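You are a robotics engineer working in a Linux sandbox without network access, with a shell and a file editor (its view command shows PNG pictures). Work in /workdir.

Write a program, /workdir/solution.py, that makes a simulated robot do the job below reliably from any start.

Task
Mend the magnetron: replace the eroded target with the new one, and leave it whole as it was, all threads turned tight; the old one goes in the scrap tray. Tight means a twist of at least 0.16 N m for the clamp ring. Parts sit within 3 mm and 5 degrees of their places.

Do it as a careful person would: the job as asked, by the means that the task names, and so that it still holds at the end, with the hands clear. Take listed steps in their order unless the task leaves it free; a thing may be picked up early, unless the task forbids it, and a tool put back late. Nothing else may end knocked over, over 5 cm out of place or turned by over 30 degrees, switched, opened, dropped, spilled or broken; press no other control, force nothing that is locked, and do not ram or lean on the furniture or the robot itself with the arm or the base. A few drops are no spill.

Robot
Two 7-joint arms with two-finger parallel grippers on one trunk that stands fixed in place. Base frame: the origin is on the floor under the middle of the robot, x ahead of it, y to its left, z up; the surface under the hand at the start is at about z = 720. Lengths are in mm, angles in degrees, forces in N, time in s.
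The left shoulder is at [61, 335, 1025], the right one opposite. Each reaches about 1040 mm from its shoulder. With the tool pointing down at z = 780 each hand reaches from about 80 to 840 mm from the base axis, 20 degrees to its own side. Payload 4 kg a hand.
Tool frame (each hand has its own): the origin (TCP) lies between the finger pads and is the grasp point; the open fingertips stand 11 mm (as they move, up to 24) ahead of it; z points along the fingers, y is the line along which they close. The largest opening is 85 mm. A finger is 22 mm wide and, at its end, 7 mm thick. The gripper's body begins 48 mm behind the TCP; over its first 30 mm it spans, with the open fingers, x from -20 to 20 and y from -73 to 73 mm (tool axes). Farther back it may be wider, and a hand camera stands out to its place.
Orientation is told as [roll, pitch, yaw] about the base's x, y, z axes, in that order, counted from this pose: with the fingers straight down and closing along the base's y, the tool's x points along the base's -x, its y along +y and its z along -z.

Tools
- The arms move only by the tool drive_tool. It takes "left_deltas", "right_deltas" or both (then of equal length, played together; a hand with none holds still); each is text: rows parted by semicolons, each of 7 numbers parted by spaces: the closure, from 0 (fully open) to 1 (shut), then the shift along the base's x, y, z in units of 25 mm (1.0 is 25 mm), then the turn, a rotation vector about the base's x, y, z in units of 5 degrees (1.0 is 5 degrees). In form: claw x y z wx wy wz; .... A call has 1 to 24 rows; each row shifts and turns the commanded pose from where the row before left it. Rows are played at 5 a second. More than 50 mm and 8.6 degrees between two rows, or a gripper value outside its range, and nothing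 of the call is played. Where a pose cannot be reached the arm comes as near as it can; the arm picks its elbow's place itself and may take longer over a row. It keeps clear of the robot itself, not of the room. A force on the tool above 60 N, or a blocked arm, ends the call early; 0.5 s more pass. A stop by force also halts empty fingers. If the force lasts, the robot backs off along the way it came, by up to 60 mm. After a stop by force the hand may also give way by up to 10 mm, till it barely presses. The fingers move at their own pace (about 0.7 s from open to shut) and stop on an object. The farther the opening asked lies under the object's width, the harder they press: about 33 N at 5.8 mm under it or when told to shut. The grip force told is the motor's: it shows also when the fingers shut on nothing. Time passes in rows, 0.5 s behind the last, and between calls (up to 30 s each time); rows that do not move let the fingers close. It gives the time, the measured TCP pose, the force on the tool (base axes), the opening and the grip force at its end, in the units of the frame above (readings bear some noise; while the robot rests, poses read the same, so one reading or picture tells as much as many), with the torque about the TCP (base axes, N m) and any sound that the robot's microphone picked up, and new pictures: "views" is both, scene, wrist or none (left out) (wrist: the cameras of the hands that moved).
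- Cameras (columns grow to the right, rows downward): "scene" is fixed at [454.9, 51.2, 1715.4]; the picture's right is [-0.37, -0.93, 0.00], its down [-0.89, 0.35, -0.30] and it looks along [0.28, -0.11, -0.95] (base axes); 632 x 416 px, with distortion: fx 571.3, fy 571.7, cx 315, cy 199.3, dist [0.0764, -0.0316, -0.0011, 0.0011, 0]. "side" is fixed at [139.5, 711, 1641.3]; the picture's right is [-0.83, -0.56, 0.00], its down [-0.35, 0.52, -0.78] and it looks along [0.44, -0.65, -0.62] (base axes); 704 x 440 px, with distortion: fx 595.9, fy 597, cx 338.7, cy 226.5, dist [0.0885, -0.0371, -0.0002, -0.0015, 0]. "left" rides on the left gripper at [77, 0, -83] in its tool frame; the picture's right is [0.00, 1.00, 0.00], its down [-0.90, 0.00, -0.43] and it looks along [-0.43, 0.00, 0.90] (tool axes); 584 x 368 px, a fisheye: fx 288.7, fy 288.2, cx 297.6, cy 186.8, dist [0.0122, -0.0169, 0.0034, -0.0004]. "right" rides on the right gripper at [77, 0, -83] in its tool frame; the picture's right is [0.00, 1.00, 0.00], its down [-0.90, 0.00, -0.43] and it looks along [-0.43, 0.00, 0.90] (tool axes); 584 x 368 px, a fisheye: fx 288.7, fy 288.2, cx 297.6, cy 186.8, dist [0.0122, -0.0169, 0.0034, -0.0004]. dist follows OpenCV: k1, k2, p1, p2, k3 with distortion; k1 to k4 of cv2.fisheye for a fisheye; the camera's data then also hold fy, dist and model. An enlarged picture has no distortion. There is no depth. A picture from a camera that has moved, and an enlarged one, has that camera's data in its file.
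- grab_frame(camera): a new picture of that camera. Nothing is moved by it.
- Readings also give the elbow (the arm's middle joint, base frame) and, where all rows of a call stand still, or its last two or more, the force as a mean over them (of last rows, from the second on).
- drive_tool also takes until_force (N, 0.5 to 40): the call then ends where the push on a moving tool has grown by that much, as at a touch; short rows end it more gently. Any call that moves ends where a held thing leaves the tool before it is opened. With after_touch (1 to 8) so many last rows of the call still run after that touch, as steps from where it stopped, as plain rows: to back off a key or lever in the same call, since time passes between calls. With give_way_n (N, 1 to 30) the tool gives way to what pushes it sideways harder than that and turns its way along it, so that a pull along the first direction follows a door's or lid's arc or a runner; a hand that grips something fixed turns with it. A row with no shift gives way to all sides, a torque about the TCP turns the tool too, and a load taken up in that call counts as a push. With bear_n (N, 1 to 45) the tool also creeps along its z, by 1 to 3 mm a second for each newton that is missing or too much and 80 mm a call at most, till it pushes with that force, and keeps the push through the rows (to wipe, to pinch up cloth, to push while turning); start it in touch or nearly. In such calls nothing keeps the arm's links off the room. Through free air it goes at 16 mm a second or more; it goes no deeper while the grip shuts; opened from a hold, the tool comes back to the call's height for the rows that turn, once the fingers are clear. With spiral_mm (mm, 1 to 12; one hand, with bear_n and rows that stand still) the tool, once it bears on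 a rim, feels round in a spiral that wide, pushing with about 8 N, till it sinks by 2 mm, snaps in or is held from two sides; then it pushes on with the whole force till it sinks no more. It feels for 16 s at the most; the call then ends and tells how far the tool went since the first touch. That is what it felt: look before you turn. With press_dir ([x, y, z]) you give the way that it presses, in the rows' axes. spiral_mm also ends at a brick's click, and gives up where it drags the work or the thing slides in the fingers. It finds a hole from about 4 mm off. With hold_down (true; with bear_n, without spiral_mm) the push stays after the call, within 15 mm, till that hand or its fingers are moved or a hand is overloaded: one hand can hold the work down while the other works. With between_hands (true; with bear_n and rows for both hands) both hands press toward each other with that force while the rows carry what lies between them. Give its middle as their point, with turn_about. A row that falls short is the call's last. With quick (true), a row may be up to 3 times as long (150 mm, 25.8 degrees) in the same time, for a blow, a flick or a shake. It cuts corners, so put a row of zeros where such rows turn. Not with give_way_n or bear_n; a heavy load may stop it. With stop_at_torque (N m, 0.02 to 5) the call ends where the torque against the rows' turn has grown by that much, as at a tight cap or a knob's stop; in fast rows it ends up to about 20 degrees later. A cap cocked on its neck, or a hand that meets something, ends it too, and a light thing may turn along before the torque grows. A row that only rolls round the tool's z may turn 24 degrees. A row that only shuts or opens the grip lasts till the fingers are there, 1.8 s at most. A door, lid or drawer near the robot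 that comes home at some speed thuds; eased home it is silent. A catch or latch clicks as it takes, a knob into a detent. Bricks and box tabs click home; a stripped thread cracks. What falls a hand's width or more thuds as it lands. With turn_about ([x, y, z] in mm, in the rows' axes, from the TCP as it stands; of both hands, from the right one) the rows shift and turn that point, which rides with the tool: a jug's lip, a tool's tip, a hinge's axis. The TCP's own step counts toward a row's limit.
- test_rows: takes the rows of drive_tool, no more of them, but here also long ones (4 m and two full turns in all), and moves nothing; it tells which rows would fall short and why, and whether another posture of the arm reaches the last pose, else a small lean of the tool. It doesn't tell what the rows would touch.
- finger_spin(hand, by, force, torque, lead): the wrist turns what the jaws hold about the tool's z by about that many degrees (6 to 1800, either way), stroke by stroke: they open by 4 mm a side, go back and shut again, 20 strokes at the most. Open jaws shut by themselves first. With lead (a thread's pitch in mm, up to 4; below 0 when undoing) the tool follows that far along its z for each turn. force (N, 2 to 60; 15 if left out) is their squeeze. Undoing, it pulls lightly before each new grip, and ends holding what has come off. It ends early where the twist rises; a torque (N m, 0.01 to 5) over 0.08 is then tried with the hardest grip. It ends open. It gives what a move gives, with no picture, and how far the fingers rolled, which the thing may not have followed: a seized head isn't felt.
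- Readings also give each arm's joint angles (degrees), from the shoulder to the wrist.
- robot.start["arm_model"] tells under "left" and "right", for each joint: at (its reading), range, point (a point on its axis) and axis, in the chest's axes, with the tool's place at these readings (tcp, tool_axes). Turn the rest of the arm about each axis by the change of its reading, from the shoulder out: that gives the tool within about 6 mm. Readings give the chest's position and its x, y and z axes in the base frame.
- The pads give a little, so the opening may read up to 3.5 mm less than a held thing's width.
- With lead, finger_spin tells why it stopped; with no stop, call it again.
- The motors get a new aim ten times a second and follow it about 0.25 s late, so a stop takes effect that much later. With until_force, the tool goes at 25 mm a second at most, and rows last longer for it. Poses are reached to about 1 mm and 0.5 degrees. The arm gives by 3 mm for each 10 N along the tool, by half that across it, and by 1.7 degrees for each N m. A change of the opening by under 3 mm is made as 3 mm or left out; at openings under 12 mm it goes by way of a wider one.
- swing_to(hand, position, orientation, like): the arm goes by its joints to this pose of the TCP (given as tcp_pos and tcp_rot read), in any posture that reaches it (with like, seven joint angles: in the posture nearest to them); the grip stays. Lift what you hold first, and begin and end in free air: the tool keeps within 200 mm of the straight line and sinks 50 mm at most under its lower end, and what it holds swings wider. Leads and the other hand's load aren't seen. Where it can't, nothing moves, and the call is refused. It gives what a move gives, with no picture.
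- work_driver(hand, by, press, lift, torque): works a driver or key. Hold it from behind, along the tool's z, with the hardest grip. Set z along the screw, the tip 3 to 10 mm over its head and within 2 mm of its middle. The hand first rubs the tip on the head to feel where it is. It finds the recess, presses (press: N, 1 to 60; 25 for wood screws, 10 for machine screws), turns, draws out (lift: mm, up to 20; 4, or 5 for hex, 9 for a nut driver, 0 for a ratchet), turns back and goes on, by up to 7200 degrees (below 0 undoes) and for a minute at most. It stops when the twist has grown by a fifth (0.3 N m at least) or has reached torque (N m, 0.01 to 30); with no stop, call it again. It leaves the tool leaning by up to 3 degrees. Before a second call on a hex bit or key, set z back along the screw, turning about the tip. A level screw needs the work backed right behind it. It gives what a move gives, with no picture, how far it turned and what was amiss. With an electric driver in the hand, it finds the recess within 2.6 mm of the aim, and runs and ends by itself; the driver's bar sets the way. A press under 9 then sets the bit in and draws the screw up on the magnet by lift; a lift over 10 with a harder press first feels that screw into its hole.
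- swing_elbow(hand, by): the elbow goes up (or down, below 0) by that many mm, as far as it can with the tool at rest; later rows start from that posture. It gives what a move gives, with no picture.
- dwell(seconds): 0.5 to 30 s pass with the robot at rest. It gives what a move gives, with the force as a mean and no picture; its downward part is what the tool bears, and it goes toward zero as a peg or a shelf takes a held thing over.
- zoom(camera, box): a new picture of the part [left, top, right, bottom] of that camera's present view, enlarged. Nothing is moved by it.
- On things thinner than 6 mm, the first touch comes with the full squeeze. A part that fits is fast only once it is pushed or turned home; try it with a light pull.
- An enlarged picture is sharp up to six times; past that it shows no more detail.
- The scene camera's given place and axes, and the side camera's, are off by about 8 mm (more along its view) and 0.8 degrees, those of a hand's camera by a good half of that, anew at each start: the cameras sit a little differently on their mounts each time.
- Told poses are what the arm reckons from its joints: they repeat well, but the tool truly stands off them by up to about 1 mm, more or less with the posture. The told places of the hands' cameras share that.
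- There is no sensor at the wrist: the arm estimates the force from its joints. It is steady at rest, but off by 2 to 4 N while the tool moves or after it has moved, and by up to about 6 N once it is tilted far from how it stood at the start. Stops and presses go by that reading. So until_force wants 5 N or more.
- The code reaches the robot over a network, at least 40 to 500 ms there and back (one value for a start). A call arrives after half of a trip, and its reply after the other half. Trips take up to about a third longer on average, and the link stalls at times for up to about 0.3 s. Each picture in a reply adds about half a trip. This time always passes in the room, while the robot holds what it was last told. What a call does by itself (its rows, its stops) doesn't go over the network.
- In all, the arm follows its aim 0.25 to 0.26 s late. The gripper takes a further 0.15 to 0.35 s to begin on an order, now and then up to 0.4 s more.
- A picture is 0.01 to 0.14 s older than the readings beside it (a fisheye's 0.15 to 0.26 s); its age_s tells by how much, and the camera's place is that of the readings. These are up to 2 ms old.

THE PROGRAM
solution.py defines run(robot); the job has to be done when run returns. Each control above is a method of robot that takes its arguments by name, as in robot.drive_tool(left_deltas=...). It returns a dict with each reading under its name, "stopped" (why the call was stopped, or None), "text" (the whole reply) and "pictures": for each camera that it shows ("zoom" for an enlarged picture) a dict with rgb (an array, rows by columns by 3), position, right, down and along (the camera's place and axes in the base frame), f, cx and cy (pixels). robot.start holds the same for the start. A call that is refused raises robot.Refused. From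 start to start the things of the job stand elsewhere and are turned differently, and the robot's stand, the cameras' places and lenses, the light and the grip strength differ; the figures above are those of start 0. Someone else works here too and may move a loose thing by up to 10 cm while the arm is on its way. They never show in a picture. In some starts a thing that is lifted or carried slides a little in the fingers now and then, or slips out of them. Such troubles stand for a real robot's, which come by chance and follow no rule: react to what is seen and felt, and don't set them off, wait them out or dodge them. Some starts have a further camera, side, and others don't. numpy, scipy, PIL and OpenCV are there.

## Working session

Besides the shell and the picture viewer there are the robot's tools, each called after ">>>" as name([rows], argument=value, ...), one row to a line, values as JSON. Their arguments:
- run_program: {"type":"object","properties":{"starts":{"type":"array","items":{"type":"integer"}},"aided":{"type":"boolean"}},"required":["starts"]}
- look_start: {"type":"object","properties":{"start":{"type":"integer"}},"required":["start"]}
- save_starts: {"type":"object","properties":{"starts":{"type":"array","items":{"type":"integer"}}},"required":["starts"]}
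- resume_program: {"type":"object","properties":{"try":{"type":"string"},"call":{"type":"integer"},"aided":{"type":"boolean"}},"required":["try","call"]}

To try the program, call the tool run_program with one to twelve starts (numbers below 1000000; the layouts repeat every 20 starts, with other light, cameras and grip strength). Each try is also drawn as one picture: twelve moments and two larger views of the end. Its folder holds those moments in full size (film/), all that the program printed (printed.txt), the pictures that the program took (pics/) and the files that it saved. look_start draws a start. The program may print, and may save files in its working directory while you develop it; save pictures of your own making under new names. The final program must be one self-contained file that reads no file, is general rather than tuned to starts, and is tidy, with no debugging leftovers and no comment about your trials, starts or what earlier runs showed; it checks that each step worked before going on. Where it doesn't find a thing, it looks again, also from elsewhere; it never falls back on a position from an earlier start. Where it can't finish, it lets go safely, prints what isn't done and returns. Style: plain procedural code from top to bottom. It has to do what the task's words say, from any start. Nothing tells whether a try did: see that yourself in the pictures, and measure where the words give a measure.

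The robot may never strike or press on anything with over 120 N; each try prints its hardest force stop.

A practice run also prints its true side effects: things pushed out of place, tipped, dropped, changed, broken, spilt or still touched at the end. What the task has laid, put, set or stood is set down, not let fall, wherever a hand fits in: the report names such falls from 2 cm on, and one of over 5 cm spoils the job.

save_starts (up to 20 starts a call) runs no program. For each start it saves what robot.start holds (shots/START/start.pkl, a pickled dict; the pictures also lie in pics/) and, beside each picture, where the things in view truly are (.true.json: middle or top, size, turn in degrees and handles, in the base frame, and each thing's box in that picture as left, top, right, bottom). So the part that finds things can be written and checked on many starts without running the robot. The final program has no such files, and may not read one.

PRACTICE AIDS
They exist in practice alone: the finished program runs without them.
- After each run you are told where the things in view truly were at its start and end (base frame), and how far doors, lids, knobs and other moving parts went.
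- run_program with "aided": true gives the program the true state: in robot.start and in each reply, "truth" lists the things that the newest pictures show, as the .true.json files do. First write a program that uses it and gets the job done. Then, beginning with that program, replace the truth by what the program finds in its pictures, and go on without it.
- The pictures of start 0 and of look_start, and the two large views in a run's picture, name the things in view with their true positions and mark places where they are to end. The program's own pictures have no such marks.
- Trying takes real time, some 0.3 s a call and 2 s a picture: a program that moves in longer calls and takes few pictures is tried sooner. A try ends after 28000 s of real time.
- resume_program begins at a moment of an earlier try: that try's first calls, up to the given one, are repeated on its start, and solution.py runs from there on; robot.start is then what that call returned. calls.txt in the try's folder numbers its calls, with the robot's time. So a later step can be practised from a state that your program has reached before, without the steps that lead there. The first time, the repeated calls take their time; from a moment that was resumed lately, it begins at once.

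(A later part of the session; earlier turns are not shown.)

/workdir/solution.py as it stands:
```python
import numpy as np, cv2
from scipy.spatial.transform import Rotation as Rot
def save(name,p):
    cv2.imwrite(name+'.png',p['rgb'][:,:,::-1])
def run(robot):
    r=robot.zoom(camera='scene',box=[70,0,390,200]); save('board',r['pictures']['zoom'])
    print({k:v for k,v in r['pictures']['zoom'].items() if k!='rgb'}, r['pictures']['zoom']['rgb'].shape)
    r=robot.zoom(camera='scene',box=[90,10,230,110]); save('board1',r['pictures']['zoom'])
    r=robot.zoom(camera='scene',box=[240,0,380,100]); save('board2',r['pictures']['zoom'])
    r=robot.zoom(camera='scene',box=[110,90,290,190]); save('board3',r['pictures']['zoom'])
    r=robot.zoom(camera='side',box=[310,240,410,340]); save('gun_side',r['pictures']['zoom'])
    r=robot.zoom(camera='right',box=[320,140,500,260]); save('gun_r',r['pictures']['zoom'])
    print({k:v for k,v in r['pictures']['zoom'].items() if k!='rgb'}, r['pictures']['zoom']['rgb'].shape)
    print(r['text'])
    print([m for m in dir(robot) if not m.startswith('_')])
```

>>> run_program(starts=[0], aided=true)

```text
start 0: the program ran to its end; ended at 4 s after 6 calls; force stops 0; side effects: none; picture: runs/002_start0/film.png
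truly, at the start (base frame, mm): target middle [590.0, -210.0, 748.0], turned -90.0 degrees; ground shield middle [600.0, -40.0, 775.0], turned -90.0 degrees; gun chimney middle [600.0, -40.0, 815.0], turned -90.0 degrees; clamp ring middle [600.0, -40.0, 784.0], turned -90.0 degrees; eroded target middle [600.0, -40.0, 786.0], turned -90.0 degrees; scrap top [746.0, -127.0, 724.0], turned -90.0 degrees; coated wafer middle [555.0, -450.0, 755.0], turned 0.0 degrees; dummy wafer middle [585.0, -450.0, 755.0], turned 0.0 degrees; baffle disc middle [615.0, -450.0, 755.0], turned 0.0 degrees; thumb nut middle [555.0, 310.0, 726.0], turned -90.0 degrees; coated wafer middle [645.0, -450.0, 755.0], turned 0.0 degrees; coated wafer middle [675.0, -450.0, 755.0], turned 0.0 degrees; thumb nut middle [555.0, 375.0, 726.0], turned -90.0 degrees
truly, at the end (base frame, mm): target middle [590.0, -210.0, 748.0], turned -90.0 degrees; ground shield middle [600.0, -40.0, 775.0], turned -90.0 degrees; gun chimney middle [600.0, -40.0, 815.0], turned -90.0 degrees; clamp ring middle [600.0, -40.0, 784.0], turned -90.0 degrees; eroded target middle [600.0, -40.0, 786.0], turned -90.0 degrees; scrap top [746.0, -127.0, 724.0], turned -90.0 degrees; coated wafer middle [555.0, -450.0, 755.0], turned 0.0 degrees; dummy wafer middle [585.0, -450.0, 755.0], turned 0.0 degrees; baffle disc middle [615.0, -450.0, 755.0], turned 0.0 degrees; thumb nut middle [555.0, 310.0, 726.0], turned -90.0 degrees; coated wafer middle [645.0, -450.0, 755.0], turned 0.0 degrees; coated wafer middle [675.0, -450.0, 755.0], turned 0.0 degrees; thumb nut middle [555.0, 375.0, 726.0], turned -90.0 degrees
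{'position': array([ 454.9,   51.2, 1715.4]), 'right': array([-0.3714, -0.9285,  0.    ]), 'down': array([-0.8855,  0.3542, -0.3007]), 'along': array([ 0.2792, -0.1117, -0.9537]), 'f': 1138.5, 'cx': 482.8, 'cy': 402.9, 'age_s': 0.048} (415, 632, 3)
{'position': array([ 376.8, -298.8, 1176.5]), 'right': array([-1.e-03,  1.e+00,  3.e-04]), 'down': array([9.012e-01, 8.000e-04, 4.334e-01]), 'along': array([ 4.334e-01,  7.000e-04, -9.012e-01]), 'f': 741.2, 'cx': -58.0, 'cy': 248.7, 'age_s': 0.235} (584, 584, 3)
2.57 times; it has an f, cx and cy of its own
['Refused', 'start']
```

```bash
cd /workdir; ls runs/002_start0 runs/002_start0/*; python3 -c "
import cv2,numpy as np
d='runs/002_start0/'
ims=[cv2.resize(cv2.imread(d+n+'.png'),(632,440)) for n in ['board1','board2','board3','gun_side','gun_r','board']]
cv2.imwrite('pics/m.png',np.vstack([np.hstack(ims[:3]),np.hstack(ims[3:])]))
"
```

```text
runs/002_start0/board.png
runs/002_start0/board1.png
runs/002_start0/board2.png
runs/002_start0/board3.png
runs/002_start0/calls.txt
runs/002_start0/film.png
runs/002_start0/gun_r.png
runs/002_start0/gun_side.png
runs/002_start0/printed.txt
runs/002_start0/solution.py

runs/002_start0:
board.png
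board1.png
board2.png
board3.png
calls.txt
film
film.png
gun_r.png
gun_side.png
pics
printed.txt
solution.py

runs/002_start0/film:
00_0s.png
01_0s.png
02_0s.png
03_0s.png
04_0s.png
05_0s.png
06_4s.png
07_4s.png
08_4s.png
09_4s.png
10_4s.png
11_4s.png

runs/002_start0/pics:
000_left.json
000_left.png
000_right.json
000_right.png
000_scene.json
000_scene.png
000_side.json
000_side.png
001_zoom.json
001_zoom.png
002_zoom.json
002_zoom.png
003_zoom.json
003_zoom.png
004_zoom.json
004_zoom.png
005_zoom.json
005_zoom.png
006_zoom.json
006_zoom.png
```

View /workdir/pics/m.png

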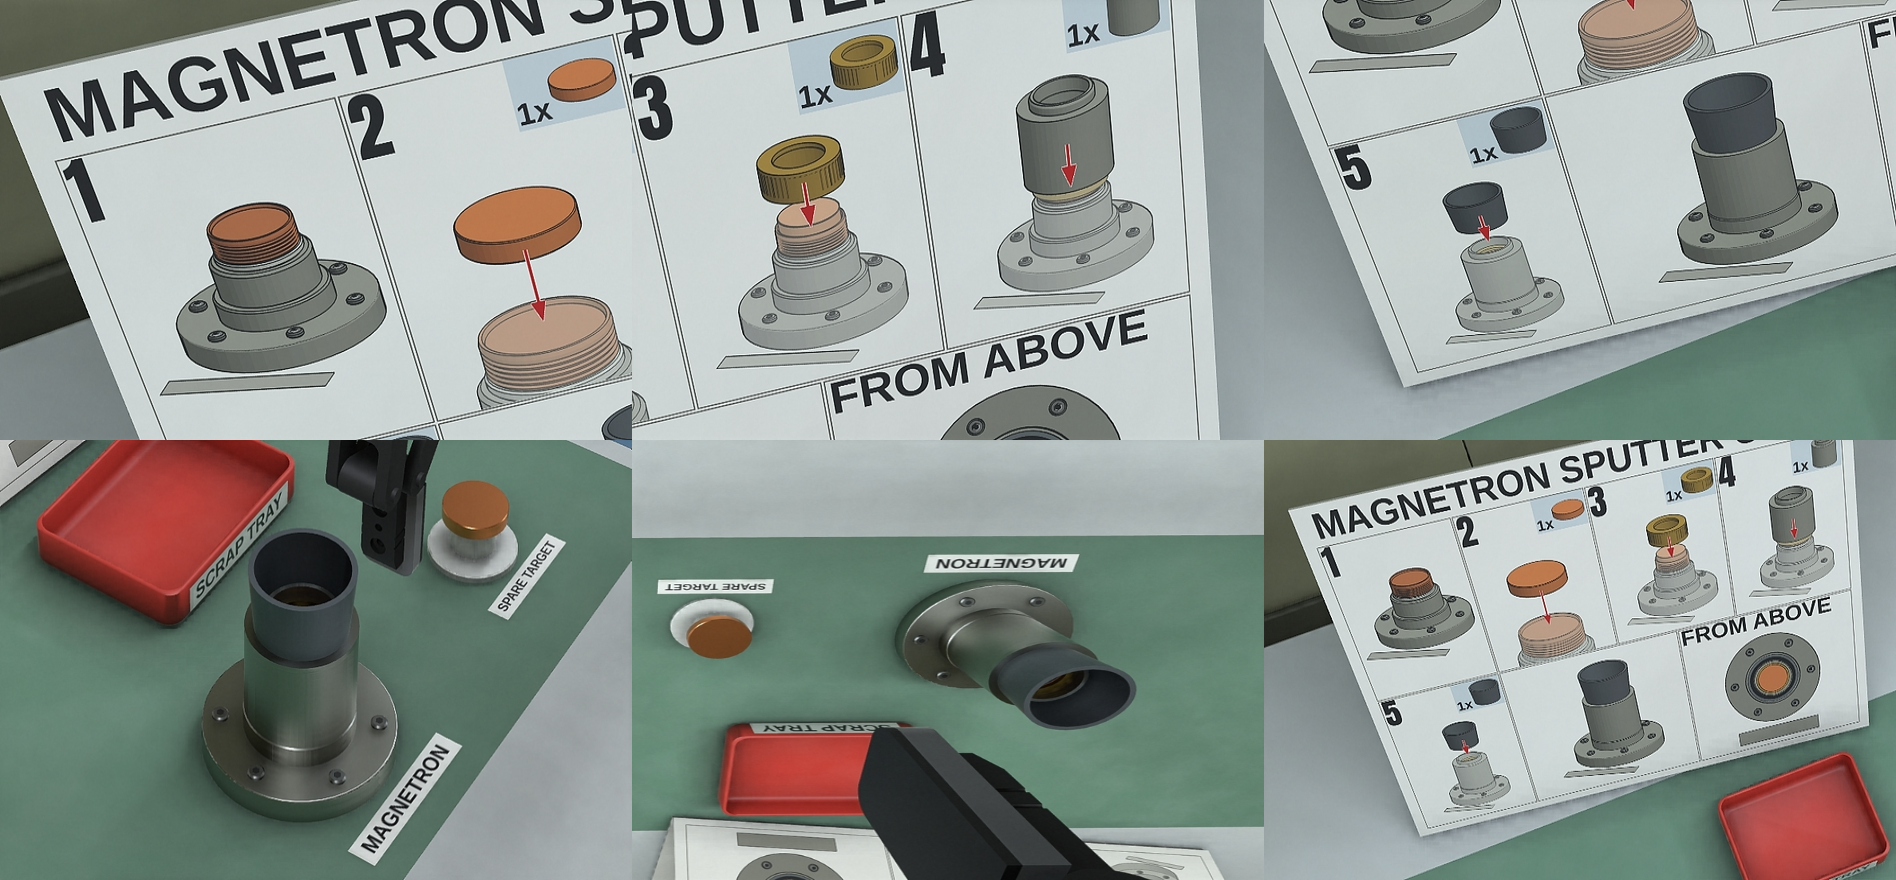

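```bash
mkdir -p /workdir/dev; cd /workdir; cat > dev/lib0.py <<'E'
import numpy as np, cv2, pickle
from scipy.spatial.transform import Rotation as Rot
R0=np.diag([-1.,1.,-1.])
S={}
def upd(r):
    S['last']=r
    return r
def pose(h):
    r=S['last']
    return np.array(r[h+'_tcp_pos'],float), Rot.from_euler('xyz',r[h+'_tcp_rot'],degrees=True)
def brief(tag,h,r=None):
    r=r or S['last']
    print(tag,'t',r['time'],'p',r[h+'_tcp_pos'],'r',r[h+'_tcp_rot'],'F',r[h+'_force'],'T',r[h+'_wrist_torque'],'op',r[h+'_opening'],'gf',r[h+'_grip_force'],'stop',r['stopped'])
def extra(r):
    for l in r['text'].split('\n'):
        if not l.startswith(('left_','right_','chest','time')): print('     |',l[:400])
def truth(names=('target','ground shield','gun chimney','clamp ring','eroded target')):
    for t in S['last'].get('truth',[]) or []:
        if t['name'] in names: print('     T',t['name'],t['centre'],'yaw',t['yaw'],'tilt',t['tilt'])
def move(robot,h,p=None,yaw=None,op=None,step=40,R=None,**kw):
    p0,r0=pose(h)
    p=p0 if p is None else np.array(p,float)
    r1=R if R is not None else (r0 if yaw is None else Rot.from_euler('z',yaw,degrees=True))
    if op is not None: S['claw'+h]=1-op/85
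    c=S.get('claw'+h,0)
    d=p-p0; w=(r1*r0.inv()).as_rotvec(degrees=True)
    n=int(max(1,np.ceil(np.linalg.norm(d)/step),np.ceil(np.linalg.norm(w)/8)))
    row='%.4f '%c+' '.join('%.4f'%v for v in list(d/n/25)+list(w/n/5))
    while n>0:
        k=min(n,24); n-=k
        r=upd(robot.drive_tool(**{h+'_deltas':';'.join([row]*k)},**kw))
        if r['stopped']: break
    return r
def grip(robot,h,op,**kw):
    S['claw'+h]=1-op/85
    return upd(robot.drive_tool(**{h+'_deltas':'%.4f 0 0 0 0 0 0'%S['claw'+h]},**kw))
def proj(p,X):
    X=np.atleast_2d(X)-p['position']
    c=np.stack([X@p['right'],X@p['down'],X@p['along']],1)
    K=np.array([[p['f'],0,p['cx']],[0,p.get('fy',p['f']),p['cy']],[0,0,1]])
    if p.get('model')=='fisheye':
        return cv2.fisheye.projectPoints(c[:,None],np.zeros(3),np.zeros(3),K,np.array(p['dist'],float))[0][:,0]
    return cv2.projectPoints(c,np.zeros(3),np.zeros(3),K,np.array(p.get('dist',np.zeros(5)),float))[0][:,0]
def zoom_at(robot,cam,X,rad,name,pic=None):
    p=pic or upd(robot.grab_frame(camera=cam))['pictures'][cam]
    u=proj(p,X)[0]; s=rad/np.linalg.norm(np.array(X)-p['position'])*p['f']
    H,W=p['rgb'].shape[:2]
    box=[int(max(0,u[0]-s)),int(max(0,u[1]-s)),int(min(W,u[0]+s)),int(min(H,u[1]+s))]
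    z=robot.zoom(camera=cam,box=box)['pictures']['zoom']
    cv2.imwrite(name+'.png',z['rgb'][:,:,::-1])
    pickle.dump((z,{k:v for k,v in S['last'].items() if k!='pictures'}),open(name+'.pkl','wb'))
    return z
E
cat > dev/e1.py <<'E'
def run(robot):
    upd(robot.start); h='right'
    G=np.array([600,-40,0.])
    r=move(robot,h,G+[0,0,900],0); brief('above',h); extra(r)
    zoom_at(robot,h,G+[0,0,800],70,'a0'); print(S['last'].keys()); print(S['last'].get('truth'))
    r=move(robot,h,G+[0,0,825],0,step=15); brief('down',h)
    r=grip(robot,h,0); brief('grip',h); extra(r)
    zoom_at(robot,h,G+[0,0,815],70,'a1'); truth()
    for z in (827,830,835,870):
        r=move(robot,h,G+[0,0,z],0,step=5,views='wrist'); brief('lift',h); extra(r); truth()
    zoom_at(robot,'side',G+[0,0,800],80,'a2')
    r=move(robot,h,[480,-200,870],0); brief('carry',h)
    r=move(robot,h,[480,-200,757],0,step=20); brief('carry',h)
    r=move(robot,h,[480,-200,740],0,step=2,until_force=6,views='wrist'); brief('set',h); extra(r); truth()
    r=grip(robot,h,85); brief('open',h)
    r=move(robot,h,[480,-200,830],0,views='wrist'); brief('up',h); truth()
    zoom_at(robot,h,[480,-200,740],50,'a3')
    r=move(robot,h,[480,-200,880],0)
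    r=move(robot,h,G+[0,0,880],0); brief('above',h)
    zoom_at(robot,h,G+[0,0,780],70,'a4')
    r=move(robot,h,G+[0,0,795],0,step=15); brief('down',h)
    r=grip(robot,h,0); brief('grip',h); extra(r)
    for z in (797,800,805,815,830,870):
        r=move(robot,h,G+[0,0,z],0,step=5,views='wrist'); brief('lift',h); extra(r); truth()
    zoom_at(robot,'side',G+[0,0,790],80,'a5')
    r=move(robot,h,[480,-80,870],0); brief('carry',h)
    r=move(robot,h,[480,-80,780],0,step=20); brief('carry',h)
    r=move(robot,h,[480,-80,760],0,step=2,until_force=6,views='wrist'); brief('set',h); extra(r); truth()
    r=grip(robot,h,85); brief('open',h)
    r=move(robot,h,[480,-80,860],0,views='wrist'); brief('up',h); truth()
    zoom_at(robot,h,[480,-80,750],60,'a6')
    r=move(robot,h,G+[0,0,860],0); brief('above',h)
    zoom_at(robot,h,G+[0,0,770],60,'a7')
    zoom_at(robot,'side',G+[0,0,760],60,'a8')
E
cat dev/lib0.py dev/e1.py > solution.py
cat > dev/mont.py <<'E'
import sys,cv2,numpy as np
cols=int(sys.argv[1]); sz=int(sys.argv[2]); fs=sys.argv[3:]
ims=[]
for f in fs:
    im=cv2.imread(f); s=sz/max(im.shape[:2]); im=cv2.resize(im,None,fx=s,fy=s,interpolation=cv2.INTER_AREA if s<1 else cv2.INTER_CUBIC)
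    ims.append((f,im))
H=max(i.shape[0] for _,i in ims)
out=[]
for f,im in ims:
    c=np.zeros((H,sz,3),np.uint8); c[:im.shape[0],:im.shape[1]]=im[:H,:sz]
    cv2.putText(c,f.split('/')[-1][:-4],(3,16),0,0.55,(0,255,255),1); out.append(c)
while len(out)%cols: out.append(np.zeros_like(out[0]))
cv2.imwrite('/workdir/pics/m.png',np.vstack([np.hstack(out[i:i+cols]) for i in range(0,len(out),cols)]))
E
```

```text
(no output)
```

>>> run_program(starts=[0], aided=true)

```text
start 0: the program crashed; ended at 5 s after 3 calls; force stops 0; side effects: none; picture: runs/003_start0/film.png
truly, at the start (base frame, mm): target middle [590.0, -210.0, 748.0], turned -90.0 degrees; ground shield middle [600.0, -40.0, 775.0], turned -90.0 degrees; gun chimney middle [600.0, -40.0, 815.0], turned -90.0 degrees; clamp ring middle [600.0, -40.0, 784.0], turned -90.0 degrees; eroded target middle [600.0, -40.0, 786.0], turned -90.0 degrees; scrap top [746.0, -127.0, 724.0], turned -90.0 degrees; coated wafer middle [555.0, -450.0, 755.0], turned 0.0 degrees; dummy wafer middle [585.0, -450.0, 755.0], turned 0.0 degrees; baffle disc middle [615.0, -450.0, 755.0], turned 0.0 degrees; thumb nut middle [555.0, 310.0, 726.0], turned -90.0 degrees; coated wafer middle [645.0, -450.0, 755.0], turned 0.0 degrees; coated wafer middle [675.0, -450.0, 755.0], turned 0.0 degrees; thumb nut middle [555.0, 375.0, 726.0], turned -90.0 degrees
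truly, at the end (base frame, mm): target middle [590.0, -210.0, 748.0], turned -90.0 degrees; ground shield middle [600.0, -40.0, 775.0], turned -90.0 degrees; gun chimney middle [600.0, -40.0, 815.0], turned -90.0 degrees; clamp ring middle [600.0, -40.0, 784.0], turned -90.0 degrees; eroded target middle [600.0, -40.0, 786.0], turned -90.0 degrees; scrap top [746.0, -127.0, 724.0], turned -90.0 degrees; scrap tray middle [746.0, -127.0, 732.0], turned -90.0 degrees; magnetron leaflet middle [938.0, -27.0, 853.0], turned -97.0 degrees; thumb nut middle [555.0, 310.0, 726.0], turned -90.0 degrees; water cap middle [640.0, 340.0, 731.0], turned -90.0 degrees; dummy wafer middle [585.0, -450.0, 755.0], turned 0.0 degrees; baffle disc middle [615.0, -450.0, 755.0], turned 0.0 degrees; coated wafer middle [555.0, -450.0, 755.0], turned 0.0 degrees; coated wafer middle [645.0, -450.0, 755.0], turned 0.0 degrees; coated wafer middle [675.0, -450.0, 755.0], turned 0.0 degrees; thumb nut middle [555.0, 375.0, 726.0], turned -90.0 degrees
.0, -40.0, 815.0], 'size': [56.0, 56.0, 34.0], 'yaw': -90.0, 'tilt': 0, 'foot_top_z': [798.0, 832.0]}, {'name': 'clamp ring', 'centre': [600.0, -40.0, 784.0], 'size': [50.0, 50.0, 19.0], 'yaw': -90.0, 'tilt': 0, 'foot_top_z': [774.0, 793.0]}, {'name': 'eroded target', 'centre': [600.0, -40.0, 786.0], 'size': [38.0, 38.0, 8.0], 'yaw': -90.0, 'tilt': 0, 'foot_top_z': [782.0, 790.0]}, {'name': 'scrap', 'top': [746.0, -127.0, 724.0], 'size': [124.0, 94.0], 'yaw': -90.0}, {'name': 'scrap tray', 'centre': [746.0, -127.0, 732.0], 'size': [130.0, 100.0, 25.0], 'yaw': -90.0, 'tilt': 0, 'foot_top_z': [720.0, 745.0]}, {'name': 'magnetron leaflet', 'centre': [938.0, -27.0, 853.0], 'size': [420.0, 193.0, 265.0], 'yaw': -97.0, 'tilt': 0, 'foot_top_z': [720.0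, 985.0]}, {'name': 'thumb nut', 'centre': [555.0, 310.0, 726.0], 'size': [25.0, 25.0, 13.0], 'yaw': -90.0, 'tilt': 0, 'foot_top_z': [720.0, 733.0]}, {'name': 'water cap', 'centre': [640.0, 340.0, 731.0], 'size': [18.0, 18.0, 22.0], 'yaw': -90.0, 'tilt': 0, 'foot_top_z': [720.0, 742.0]}, {'name': 'dummy wafer', 'centre': [585.0, -450.0, 755.0], 'size': [1.0, 51.0, 51.0], 'yaw': 0.0, 'tilt': 0, 'foot_top_z': [730.0, 780.0]}, {'name': 'baffle disc', 'centre': [615.0, -450.0, 755.0], 'size': [3.0, 51.0, 51.0], 'yaw': 0.0, 'tilt': 0, 'foot_top_z': [730.0, 780.0]}, {'name': 'coated wafer', 'centre': [555.0, -450.0, 755.0], 'size': [1.0, 51.0, 51.0], 'yaw': 0.0, 'tilt': 0, 'foot_top_z': [730.0, 780.0]}, {'name': 'coated wafer', 'centre': [645.0, -450.0, 755.0], 'size': [1.0, 51.0, 51.0], 'yaw': 0.0, 'tilt': 0, 'foot_top_z': [730.0, 780.0]}, {'name': 'coated wafer', 'centre': [675.0, -450.0, 755.0], 'size': [1.0, 51.0, 51.0], 'yaw': 0.0, 'tilt': 0, 'foot_top_z': [730.0, 780.0]}, {'name': 'thumb nut', 'centre': [555.0, 375.0, 726.0], 'size': [25.0, 25.0, 13.0], 'yaw': -90.0, 'tilt': 0, 'foot_top_z': [720.0, 733.0]}]
Traceback (most recent call last):
  File "solution.py", line 58, in run
    r=move(robot,h,G+[0,0,825],0,step=15); brief('down',h)
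  File "solution.py", line 21, in move
    p0,r0=pose(h)
          ~~~~^^^
  File "solution.py", line 10, in pose
    return np.array(r[h+'_tcp_pos'],float), Rot.from_euler('xyz',r[h+'_tcp_rot'],degrees=True)
                    ~^^^^^^^^^^^^^^
KeyError: 'right_tcp_pos'
```

```bash
cd /workdir; python3 - <<'E'
s=open('dev/lib0.py').read()
s=s.replace("    S['last']=r\n","    S['last']={**S.get('last',{}),**r}\n")
open('dev/lib0.py','w').write(s)
s=open('dev/e1.py').read()
s=s.replace("; print(S['last'].keys()); print(S['last'].get('truth'))","")
open('dev/e1.py','w').write(s)
E
cat dev/lib0.py dev/e1.py > solution.py; head -c 1200 runs/003_start0/printed.txt
```

```text
above t 3.3 p [600.1, -40.4, 901.3] r [0.1, -0.2, 0.0] F [-1.0, 0.2, 1.3] T [0.07, -0.3, 0.24] op 85.0 gf 0.2 stop None
     | right joints allow a turn about the tool's z of: [340.0, -50.0]
dict_keys(['stopped', 'text', 'taken', 'truth', 'pictures'])
[{'name': 'target', 'centre': [590.0, -210.0, 748.0], 'size': [38.0, 38.0, 8.0], 'yaw': -90.0, 'tilt': 0, 'foot_top_z': [744.0, 752.0]}, {'name': 'ground shield', 'centre': [600.0, -40.0, 775.0], 'size': [59.0, 59.0, 58.0], 'yaw': -90.0, 'tilt': 0, 'foot_top_z': [746.0, 804.0]}, {'name': 'gun chimney', 'centre': [600.0, -40.0, 815.0], 'size': [56.0, 56.0, 34.0], 'yaw': -90.0, 'tilt': 0, 'foot_top_z': [798.0, 832.0]}, {'name': 'clamp ring', 'centre': [600.0, -40.0, 784.0], 'size': [50.0, 50.0, 19.0], 'yaw': -90.0, 'tilt': 0, 'foot_top_z': [774.0, 793.0]}, {'name': 'eroded target', 'centre': [600.0, -40.0, 786.0], 'size': [38.0, 38.0, 8.0], 'yaw': -90.0, 'tilt': 0, 'foot_top_z': [782.0, 790.0]}, {'name': 'scrap', 'top': [746.0, -127.0, 724.0], 'size': [124.0, 94.0], 'yaw': -90.0}, {'name': 'scrap tray', 'centre': [746.0, -127.0, 732.0], 'size': [130.0, 100.0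, 25.0], 'yaw': -90.0, 'tilt': 0, 'foot_top_z': [720.0, 745.0]}, {'name': 'magne
```

>>> run_program(starts=[0], aided=true)

```text
start 0: the program ran to its end; ended at 69 s after 46 calls; force stops 0; side effects: none; picture: runs/004_start0/film.png
truly, at the start (base frame, mm): target middle [590.0, -210.0, 748.0], turned -90.0 degrees; ground shield middle [600.0, -40.0, 775.0], turned -90.0 degrees; gun chimney middle [600.0, -40.0, 815.0], turned -90.0 degrees; clamp ring middle [600.0, -40.0, 784.0], turned -90.0 degrees; eroded target middle [600.0, -40.0, 786.0], turned -90.0 degrees; scrap top [746.0, -127.0, 724.0], turned -90.0 degrees; coated wafer middle [555.0, -450.0, 755.0], turned 0.0 degrees; dummy wafer middle [585.0, -450.0, 755.0], turned 0.0 degrees; baffle disc middle [615.0, -450.0, 755.0], turned 0.0 degrees; thumb nut middle [555.0, 310.0, 726.0], turned -90.0 degrees; coated wafer middle [645.0, -450.0, 755.0], turned 0.0 degrees; coated wafer middle [675.0, -450.0, 755.0], turned 0.0 degrees; thumb nut middle [555.0, 375.0, 726.0], turned -90.0 degrees
truly, at the end (base frame, mm): target middle [590.0, -210.0, 748.0], turned -90.0 degrees; ground shield middle [486.0, 55.0, 750.0], turned 8.0 degrees; gun chimney middle [479.0, -202.0, 737.0], turned -87.0 degrees; clamp ring middle [600.0, -40.0, 784.0], turned -90.0 degrees; eroded target middle [600.0, -40.0, 786.0], turned -90.0 degrees; scrap top [746.0, -127.0, 724.0], turned -90.0 degrees; scrap tray middle [746.0, -127.0, 732.0], turned -90.0 degrees; magnetron leaflet middle [938.0, -27.0, 853.0], turned -97.0 degrees; thumb nut middle [555.0, 310.0, 726.0], turned -90.0 degrees; water cap middle [640.0, 340.0, 731.0], turned -90.0 degrees; dummy wafer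 middle [585.0, -450.0, 755.0], turned 0.0 degrees; baffle disc middle [615.0, -450.0, 755.0], turned 0.0 degrees; coated wafer middle [555.0, -450.0, 755.0], turned 0.0 degrees; coated wafer middle [645.0, -450.0, 755.0], turned 0.0 degrees; coated wafer middle [675.0, -450.0, 755.0], turned 0.0 degrees; thumb nut middle [555.0, 375.0, 726.0], turned -90.0 degrees
 0
     T eroded target [600.0, -40.0, 786.0] yaw -90.0 tilt 0
lift t 47.3 p [600.9, -40.3, 830.4] r [0.1, -0.1, 0.0] F [-2.0, 1.1, -1.7] T [0.23, -0.1, 0.14] op 58.9 gf 32.4 stop None
     | right joints allow a turn about the tool's z of: [350.0, -60.0]
     T target [590.0, -210.0, 748.0] yaw -90.0 tilt 0
     T ground shield [601.0, -41.0, 810.0] yaw -90.0 tilt 0
     T gun chimney [479.0, -202.0, 737.0] yaw -87.0 tilt 0
     T clamp ring [600.0, -40.0, 784.0] yaw -90.0 tilt 0
     T eroded target [600.0, -40.0, 786.0] yaw -90.0 tilt 0
lift t 50.0 p [600.1, -40.2, 871.1] r [0.0, -0.1, 0.1] F [-0.1, 0.6, -2.6] T [-0.04, 0.05, 0.14] op 58.9 gf 32.5 stop None
     | right joints allow a turn about the tool's z of: [350.0, -50.0]
     T target [590.0, -210.0, 748.0] yaw -90.0 tilt 0
     T ground shield [600.0, -41.0, 851.0] yaw -90.0 tilt 0
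     T gun chimney [479.0, -202.0, 737.0] yaw -87.0 tilt 0
     T clamp ring [600.0, -40.0, 784.0] yaw -90.0 tilt 0
     T eroded target [600.0, -40.0, 786.0] yaw -90.0 tilt 0
carry t 53.3 p [479.7, -80.8, 868.9] r [0.0, 0.2, -0.4] F [-1.0, 0.6, 1.7] T [-0.03, -0.09, 0.14] op 7.0 gf 0.0 stop stopped in row 4 (right hand): the held thing left the tool; the commanded pose is now the measured one
carry t 55.2 p [480.4, -79.8, 779.7] r [-0.1, 0.2, 0.0] F [-0.5, 1.4, 0.8] T [-0.12, -0.2, 0.26] op 0.0 gf 25.9 stop None
set t 58.0 p [480.5, -80.1, 760.9] r [0.1, -0.3, 0.0] F [0.2, 0.8, 0.1] T [0.09, 0.09, 0.2] op 0.0 gf 25.9 stop None
     | right joints allow a turn about the tool's z of: [360.0, -80.0]
     T target [590.0, -210.0, 748.0] yaw -90.0 tilt 0
     T ground shield [486.0, 55.0, 750.0] yaw 8.0 tilt 90
     T gun chimney [479.0, -202.0, 737.0] yaw -87.0 tilt 0
     T clamp ring [600.0, -40.0, 784.0] yaw -90.0 tilt 0
     T eroded target [600.0, -40.0, 786.0] yaw -90.0 tilt 0
open t 60.2 p [480.2, -80.1, 759.6] r [0.1, -0.2, 0.0] F [-0.7, 1.2, 0.6] T [-0.1, -0.05, 0.2] op 85.0 gf 0.0 stop None
up t 62.4 p [479.6, -79.4, 859.8] r [0.1, -0.2, 0.0] F [-0.4, 0.3, 0.0] T [-0.13, -0.16, 0.14] op 85.0 gf 0.0 stop None
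     T target [590.0, -210.0, 748.0] yaw -90.0 tilt 0
     T ground shield [486.0, 55.0, 750.0] yaw 8.0 tilt 90
     T gun chimney [479.0, -202.0, 737.0] yaw -87.0 tilt 0
     T clamp ring [600.0, -40.0, 784.0] yaw -90.0 tilt 0
     T eroded target [600.0, -40.0, 786.0] yaw -90.0 tilt 0
above t 66.2 p [600.3, -40.4, 861.3] r [-0.3, 0.2, 0.0] F [-0.4, 1.0, 0.8] T [-0.03, -0.17, 0.16] op 85.0 gf 0.0 stop None
```

```bash
cd /workdir; grep -v -e 'joints allow' -e 'T target' -e 'T clamp' -e 'T eroded' runs/004_start0/printed.txt | head -52; python3 dev/mont.py 4 440 runs/004_start0/a{0,1,2,3,4,5,7,8}.png
```

```text
above t 3.3 p [600.1, -40.4, 901.3] r [0.1, -0.2, 0.0] F [-1.0, 0.2, 1.3] T [0.07, -0.3, 0.24] op 85.0 gf 0.2 stop None
down t 7.3 p [600.2, -38.6, 824.3] r [0.1, -0.1, 0.0] F [-0.7, 0.2, 1.5] T [0.03, -0.16, 0.29] op 85.0 gf 0.0 stop None
grip t 9.5 p [600.5, -39.3, 824.7] r [-0.2, 0.1, -0.1] F [-1.1, 0.3, 0.6] T [-0.08, -0.24, 0.31] op 55.0 gf 32.8 stop None
     T ground shield [600.0, -40.0, 775.0] yaw -90.0 tilt 0
     T gun chimney [600.0, -40.0, 815.0] yaw -90.0 tilt 0
lift t 11.6 p [600.3, -38.9, 826.8] r [-0.2, 0.0, -0.1] F [-0.9, 0.2, 0.0] T [0.1, -0.31, 0.07] op 55.0 gf 32.7 stop None
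     T ground shield [600.0, -40.0, 775.0] yaw -90.0 tilt 0
     T gun chimney [600.0, -40.0, 817.0] yaw -90.0 tilt 0
lift t 12.8 p [599.5, -40.5, 829.8] r [0.3, -0.1, -0.1] F [-1.2, 0.3, -0.4] T [-0.04, -0.3, 0.07] op 55.0 gf 33.2 stop None
     T ground shield [600.0, -40.0, 775.0] yaw -90.0 tilt 0
     T gun chimney [599.0, -41.0, 820.0] yaw -90.0 tilt 1
lift t 14.3 p [599.7, -40.0, 834.9] r [-0.2, 0.1, 0.4] F [0.0, 1.0, 0.0] T [-0.02, 0.04, 0.17] op 55.0 gf 32.8 stop None
     T ground shield [600.0, -40.0, 775.0] yaw -90.0 tilt 0
     T gun chimney [599.0, -41.0, 825.0] yaw -90.0 tilt 0
lift t 17.1 p [599.5, -40.1, 870.3] r [0.3, -0.1, -0.2] F [-0.4, 1.0, 0.7] T [-0.2, -0.08, -0.03] op 55.0 gf 32.6 stop None
     T ground shield [600.0, -40.0, 775.0] yaw -90.0 tilt 0
     T gun chimney [599.0, -41.0, 861.0] yaw -90.0 tilt 1
carry t 21.0 p [480.4, -199.3, 869.9] r [0.0, 0.1, 0.0] F [-0.1, 0.8, -0.3] T [-0.01, -0.01, 0.25] op 55.0 gf 32.8 stop None
carry t 23.8 p [480.1, -201.3, 756.5] r [0.0, 0.1, 0.0] F [0.4, 1.0, 0.4] T [-0.02, -0.17, 0.5] op 55.0 gf 32.3 stop None
set t 26.5 p [480.0, -200.1, 745.8] r [-0.2, 0.0, -0.1] F [-0.5, 0.9, 1.9] T [-0.02, -0.05, 0.44] op 55.0 gf 32.2 stop stopped in row 9 (right hand): the force on the tool changed by as much as was asked; the commanded pose now lies on the row's line, as far along as the tool got
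     | stopped in row 9 (right hand): the force on the tool changed by as much as was asked; the commanded pose now lies on the row's line, as far along as the tool got
     T ground shield [600.0, -40.0, 775.0] yaw -90.0 tilt 0
     T gun chimney [480.0, -200.0, 738.0] yaw -87.0 tilt 3
open t 28.3 p [480.0, -200.2, 745.8] r [-0.2, 0.0, -0.1] F [-0.3, 0.8, 1.7] T [0.0, -0.03, 0.45] op 85.0 gf 0.0 stop None
up t 29.9 p [479.4, -200.2, 829.8] r [0.0, 0.2, 0.4] F [-0.9, 0.8, 0.0] T [-0.13, 0.05, 0.16] op 85.0 gf 0.0 stop None
     T ground shield [600.0, -40.0, 775.0] yaw -90.0 tilt 0
     T gun chimney [479.0, -202.0, 737.0] yaw -87.0 tilt 0
above t 34.6 p [600.3, -40.1, 879.2] r [0.0, 0.1, -0.2] F [-0.9, 0.1, -0.2] T [0.13, -0.17, 0.24] op 85.0 gf 0.0 stop None
down t 37.8 p [599.7, -39.8, 795.6] r [0.0, 0.0, -0.1] F [-1.0, 1.8, 0.3] T [-0.28, -0.1, 0.29] op 85.0 gf 0.1 stop None
grip t 40.0 p [599.6, -39.5, 795.4] r [0.1, 0.0, -0.1] F [-1.0, 1.3, 0.3] T [-0.21, -0.12, 0.28] op 58.9 gf 32.7 stop None
lift t 41.2 p [599.5, -39.7, 795.7] r [0.2, 0.0, -0.1] F [0.8, 3.3, -3.0] T [-0.18, -0.19, 0.37] op 58.9 gf 32.4 stop None
     T ground shield [600.0, -41.0, 776.0] yaw -90.0 tilt 0
     T gun chimney [479.0, -202.0, 737.0] yaw -87.0 tilt 0
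lift t 42.4 p [599.3, -39.6, 799.7] r [-0.2, -0.3, 0.5] F [-0.3, 3.1, -2.9] T [0.06, -0.03, 0.17] op 58.9 gf 32.3 stop None
     T ground shield [600.0, -41.0, 780.0] yaw -90.0 tilt 0
     T gun chimney [479.0, -202.0, 737.0] yaw -87.0 tilt 0
lift t 43.9 p [600.2, -39.9, 805.9] r [0.2, 0.3, 0.0] F [-1.4, 3.3, -3.6] T [0.16, -0.24, 0.18] op 58.9 gf 32.6 stop None
     T ground shield [600.0, -41.0, 786.0] yaw -90.0 tilt 0
     T gun chimney [479.0, -202.0, 737.0] yaw -87.0 tilt 0
lift t 45.4 p [599.9, -40.7, 814.7] r [-0.4, 0.1, 0.0] F [-1.5, 2.1, -2.5] T [0.25, -0.01, 0.08] op 58.9 gf 32.3 stop None
     T ground shield [600.0, -42.0, 795.0] yaw -90.0 tilt 0
     T gun chimney [479.0, -202.0, 737.0] yaw -87.0 tilt 0
lift t 47.3 p [600.9, -40.3, 830.4] r [0.1, -0.1, 0.0] F [-2.0, 1.1, -1.7] T [0.23, -0.1, 0.14] op 58.9 gf 32.4 stop None
     T ground shield [601.0, -41.0, 810.0] yaw -90.0 tilt 0
     T gun chimney [479.0, -202.0, 737.0] yaw -87.0 tilt 0
lift t 50.0 p [600.1, -40.2, 871.1] r [0.0, -0.1, 0.1] F [-0.1, 0.6, -2.6] T [-0.04, 0.05, 0.14] op 58.9 gf 32.5 stop None
     T ground shield [600.0, -41.0, 851.0] yaw -90.0 tilt 0
     T gun chimney [479.0, -202.0, 737.0] yaw -87.0 tilt 0
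carry t 53.3 p [479.7, -80.8, 868.9] r [0.0, 0.2, -0.4] F [-1.0, 0.6, 1.7] T [-0.03, -0.09, 0.14] op 7.0 gf 0.0 stop stopped in row 4 (right hand): the held thing left the tool; the commanded pose is now the measured one
carry t 55.2 p [480.4, -79.8, 779.7] r [-0.1, 0.2, 0.0] F [-0.5, 1.4, 0.8] T [-0.12, -0.2, 0.26] op 0.0 gf 25.9 stop None
set t 58.0 p [480.5, -80.1, 760.9] r [0.1, -0.3, 0.0] F [0.2, 0.8, 0.1] T [0.09, 0.09, 0.2] op 0.0 gf 25.9 stop None
     T ground shield [486.0, 55.0, 750.0] yaw 8.0 tilt 90
```

View /workdir/pics/m.png

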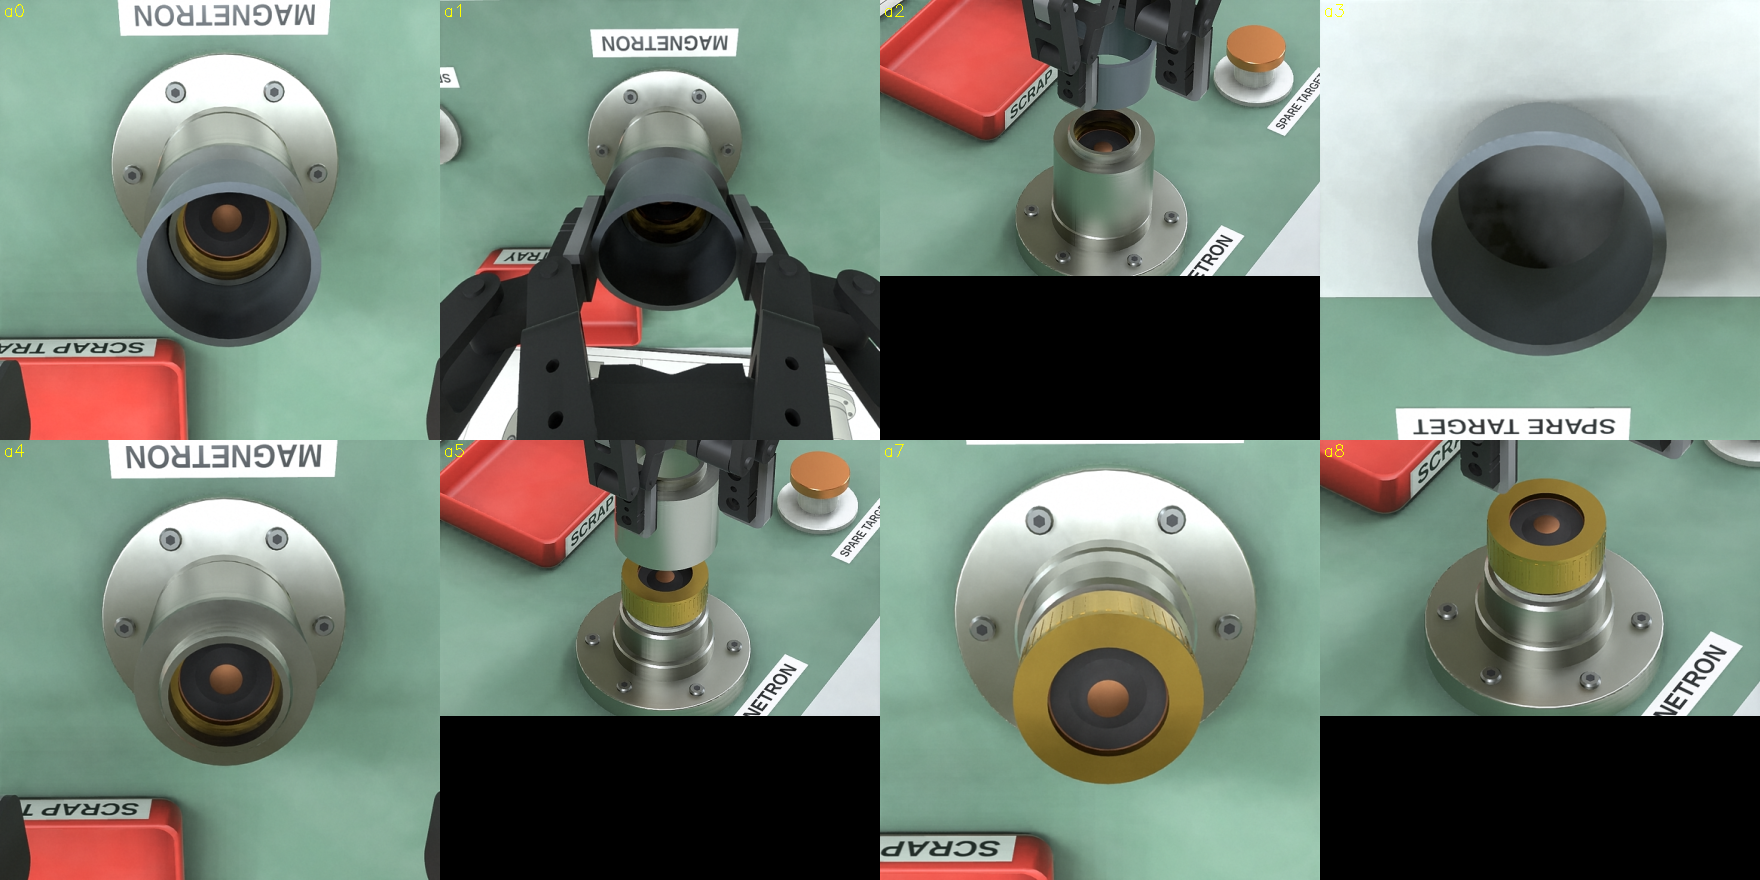

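```bash
cd /workdir; tail -3 runs/004_start0/calls.txt | cut -c1-200; cat > dev/e2.py <<'E'
def run(robot):
    upd(robot.start); h='right'
    G=np.array([600,-40,0.])
    S['clawright']=0
    r=robot.dwell(seconds=0.5); upd(r); brief('dwell',h)
    for i in range(4):
        r=grip(robot,h,85); brief('zero',h)
    r=robot.dwell(seconds=2); upd(r); brief('dwell',h)
    for i in range(4):
        r=upd(robot.drive_tool(right_deltas='0 0.02 0 0 0 0 0')); brief('x+.5',h)
    for i in range(3):
        r=upd(robot.drive_tool(right_deltas=';'.join(['0 0 0 0 0 0 0']*5))); brief('zero5',h)
    for i in range(3):
        r=upd(robot.drive_tool(right_deltas='0 0 0 1 0 0 0;0 0 0 -1 0 0 0')); brief('updown',h)
    r=move(robot,h,G+[0,0,798],0,op=65,step=15); brief('down',h)
    r=grip(robot,h,0,views='wrist'); brief('grip',h); extra(r); truth(['clamp ring'])
    for i in range(4):
        r=upd(robot.finger_spin(hand=h,by=-360,force=30,lead=-1.5)); brief('spin',h); extra(r)
        print({k:v for k,v in r.items() if not k.startswith(('left','right','chest','text','truth'))})
        zoom_at(robot,'side',G+[0,0,780],50,'b%d'%i); truth(['clamp ring'])
E
cat dev/lib0.py dev/e2.py > solution.py
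```

```text
44 67.1 s zoom
45 67.7 s grab_frame
46 68.3 s zoom
```

>>> resume_program(try="004_start0", call=42, aided=true)

```text
start 0: the program ran to its end; ended at 266 s after 30 calls; force stops 0; side effects: none; picture: runs/005_start0/film.png
truly, at the start (base frame, mm): target middle [590.0, -210.0, 748.0], turned -90.0 degrees; ground shield middle [600.0, -40.0, 775.0], turned -90.0 degrees; gun chimney middle [600.0, -40.0, 815.0], turned -90.0 degrees; clamp ring middle [600.0, -40.0, 784.0], turned -90.0 degrees; eroded target middle [600.0, -40.0, 786.0], turned -90.0 degrees; scrap top [746.0, -127.0, 724.0], turned -90.0 degrees; coated wafer middle [555.0, -450.0, 755.0], turned 0.0 degrees; dummy wafer middle [585.0, -450.0, 755.0], turned 0.0 degrees; baffle disc middle [615.0, -450.0, 755.0], turned 0.0 degrees; thumb nut middle [555.0, 310.0, 726.0], turned -90.0 degrees; coated wafer middle [645.0, -450.0, 755.0], turned 0.0 degrees; coated wafer middle [675.0, -450.0, 755.0], turned 0.0 degrees; thumb nut middle [555.0, 375.0, 726.0], turned -90.0 degrees
truly, at the end (base frame, mm): target middle [590.0, -210.0, 748.0], turned -90.0 degrees; ground shield middle [486.0, 55.0, 750.0], turned 8.0 degrees; gun chimney middle [479.0, -202.0, 737.0], turned -87.0 degrees; clamp ring middle [600.0, -40.0, 790.0], turned -88.0 degrees; eroded target middle [600.0, -40.0, 786.0], turned -90.0 degrees; scrap top [746.0, -127.0, 724.0], turned -90.0 degrees; scrap tray middle [746.0, -127.0, 732.0], turned -90.0 degrees; magnetron leaflet middle [938.0, -27.0, 853.0], turned -97.0 degrees; thumb nut middle [555.0, 310.0, 726.0], turned -90.0 degrees; water cap middle [640.0, 340.0, 731.0], turned -90.0 degrees; dummy wafer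 middle [585.0, -450.0, 755.0], turned 0.0 degrees; baffle disc middle [615.0, -450.0, 755.0], turned 0.0 degrees; coated wafer middle [555.0, -450.0, 755.0], turned 0.0 degrees; coated wafer middle [645.0, -450.0, 755.0], turned 0.0 degrees; coated wafer middle [675.0, -450.0, 755.0], turned 0.0 degrees; thumb nut middle [555.0, 375.0, 726.0], turned -90.0 degrees
 0.0 stop None
x+.5 t 79.8 p [602.1, -40.7, 860.8] r [-0.3, 0.2, 0.0] F [-0.6, 0.4, 0.7] T [0.0, 0.08, 0.19] op 85.0 gf 0.0 stop None
zero5 t 81.8 p [602.1, -40.7, 860.9] r [-0.3, 0.2, 0.0] F [-0.6, 0.6, 0.6] T [-0.03, 0.09, 0.2] op 85.0 gf 0.1 stop None
zero5 t 83.6 p [602.1, -40.7, 860.9] r [-0.3, 0.2, 0.0] F [-0.6, 0.5, 0.6] T [0.0, 0.08, 0.19] op 85.0 gf 0.1 stop None
zero5 t 85.5 p [602.1, -40.7, 860.9] r [-0.3, 0.2, 0.0] F [-0.6, 0.5, 0.6] T [0.0, 0.1, 0.21] op 85.0 gf 0.0 stop None
updown t 86.9 p [601.7, -40.0, 861.1] r [-0.3, 0.2, 0.0] F [0.1, 1.3, 0.1] T [-0.08, -0.09, 0.4] op 85.0 gf 0.1 stop None
updown t 88.4 p [602.7, -41.0, 861.4] r [-0.3, 0.2, 0.0] F [-1.0, -0.2, 0.6] T [0.25, -0.25, 0.21] op 85.0 gf 0.1 stop None
updown t 89.8 p [602.6, -40.9, 861.3] r [-0.3, 0.2, 0.0] F [-0.9, -0.3, 1.3] T [0.2, -0.1, 0.34] op 85.0 gf 0.1 stop None
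down t 91.7 p [600.2, -39.8, 796.8] r [0.1, 0.0, -0.1] F [-1.5, 0.9, 1.3] T [-0.08, -0.21, 0.32] op 65.1 gf 0.0 stop None
grip t 93.8 p [600.0, -39.1, 797.3] r [0.2, 0.0, -0.1] F [-1.2, 0.9, 1.1] T [-0.03, -0.33, 0.31] op 49.5 gf 32.7 stop None
     | right joints allow a turn about the tool's z of: [350.0, -60.0]
     T clamp ring [600.0, -40.0, 784.0] yaw -90.0 tilt 0
spin t 141.0 p [600.3, -38.7, 800.0] r [-0.2, -0.1, -0.2] F [-0.1, -1.0, 0.4] T [0.26, -0.19, 0.18] op 74.1 gf 0.1 stop None
     | fingers rolled: -360.0
     | strokes: 4
{'stopped': None, 'time': 141.0, 'fingers rolled': -360.0, 'strokes': 4, 'pictures': {}}
     T clamp ring [600.0, -40.0, 786.0] yaw -89.0 tilt 0
spin t 182.1 p [600.0, -39.1, 802.0] r [0.2, -0.6, 0.0] F [-0.9, 0.6, 1.0] T [0.01, 0.04, 0.15] op 74.1 gf 0.1 stop None
     | fingers rolled: -360.0
     | strokes: 3
{'stopped': None, 'time': 182.1, 'fingers rolled': -360.0, 'strokes': 3, 'pictures': {}}
     T clamp ring [600.0, -40.0, 788.0] yaw -89.0 tilt 0
spin t 223.0 p [600.2, -38.8, 805.1] r [0.9, -0.6, 0.4] F [-0.6, 1.2, 0.7] T [0.0, -0.06, 0.27] op 74.1 gf 0.1 stop None
     | fingers rolled: -360.0
     | strokes: 3
{'stopped': None, 'time': 223.0, 'fingers rolled': -360.0, 'strokes': 3, 'pictures': {}}
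     T clamp ring [600.0, -40.0, 790.0] yaw -88.0 tilt 0
spin t 264.5 p [599.8, -39.4, 807.7] r [1.2, -0.5, 0.5] F [-2.2, 0.2, 0.4] T [0.18, -0.25, 0.43] op 74.1 gf 0.0 stop None
     | fingers rolled: -360.0
     | strokes: 3
{'stopped': None, 'time': 264.5, 'fingers rolled': -360.0, 'strokes': 3, 'pictures': {}}
     T clamp ring [600.0, -40.0, 790.0] yaw -88.0 tilt 0
```

```bash
cd /workdir; head -10 runs/005_start0/printed.txt;  python3 dev/mont.py 4 440 runs/005_start0/b{0,1,2,3}.png
```

```text
dwell t 67.6 p [600.2, -40.7, 861.5] r [-0.3, 0.2, 0.0] F [-0.4, 1.2, 0.7] T [-0.07, -0.19, 0.16] op 85.0 gf 0.0 stop None
zero t 69.4 p [600.4, -40.8, 860.5] r [-0.3, 0.2, 0.0] F [-0.3, 0.6, 0.7] T [0.04, -0.09, 0.18] op 85.0 gf 0.1 stop None
zero t 70.5 p [600.4, -40.7, 860.4] r [-0.3, 0.2, 0.0] F [-0.2, 0.4, 0.6] T [0.07, -0.09, 0.16] op 85.0 gf 0.1 stop None
zero t 71.5 p [600.4, -40.7, 860.4] r [-0.3, 0.2, 0.0] F [-0.3, 0.5, 0.6] T [0.05, -0.09, 0.18] op 85.0 gf 0.0 stop None
zero t 72.6 p [600.4, -40.7, 860.4] r [-0.3, 0.2, 0.0] F [-0.2, 0.4, 0.6] T [0.06, -0.08, 0.17] op 85.0 gf 0.0 stop None
dwell t 75.5 p [600.4, -40.7, 860.4] r [-0.3, 0.2, 0.0] F [-0.3, 0.5, 0.6] T [0.05, -0.09, 0.15] op 85.0 gf 0.0 stop None
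x+.5 t 76.6 p [600.4, -40.7, 860.4] r [-0.3, 0.2, 0.0] F [-0.2, 0.4, 0.6] T [0.07, -0.08, 0.16] op 85.0 gf 0.1 stop None
x+.5 t 77.7 p [600.8, -40.1, 860.3] r [-0.3, 0.3, 0.0] F [-1.0, 0.1, 1.2] T [0.14, -0.12, 0.1] op 85.0 gf 0.1 stop None
x+.5 t 78.8 p [601.1, -40.3, 860.8] r [-0.3, 0.2, 0.0] F [-0.8, 0.4, 1.4] T [0.07, -0.04, 0.05] op 85.0 gf 0.0 stop None
x+.5 t 79.8 p [602.1, -40.7, 860.8] r [-0.3, 0.2, 0.0] F [-0.6, 0.4, 0.7] T [0.0, 0.08, 0.19] op 85.0 gf 0.0 stop None
```

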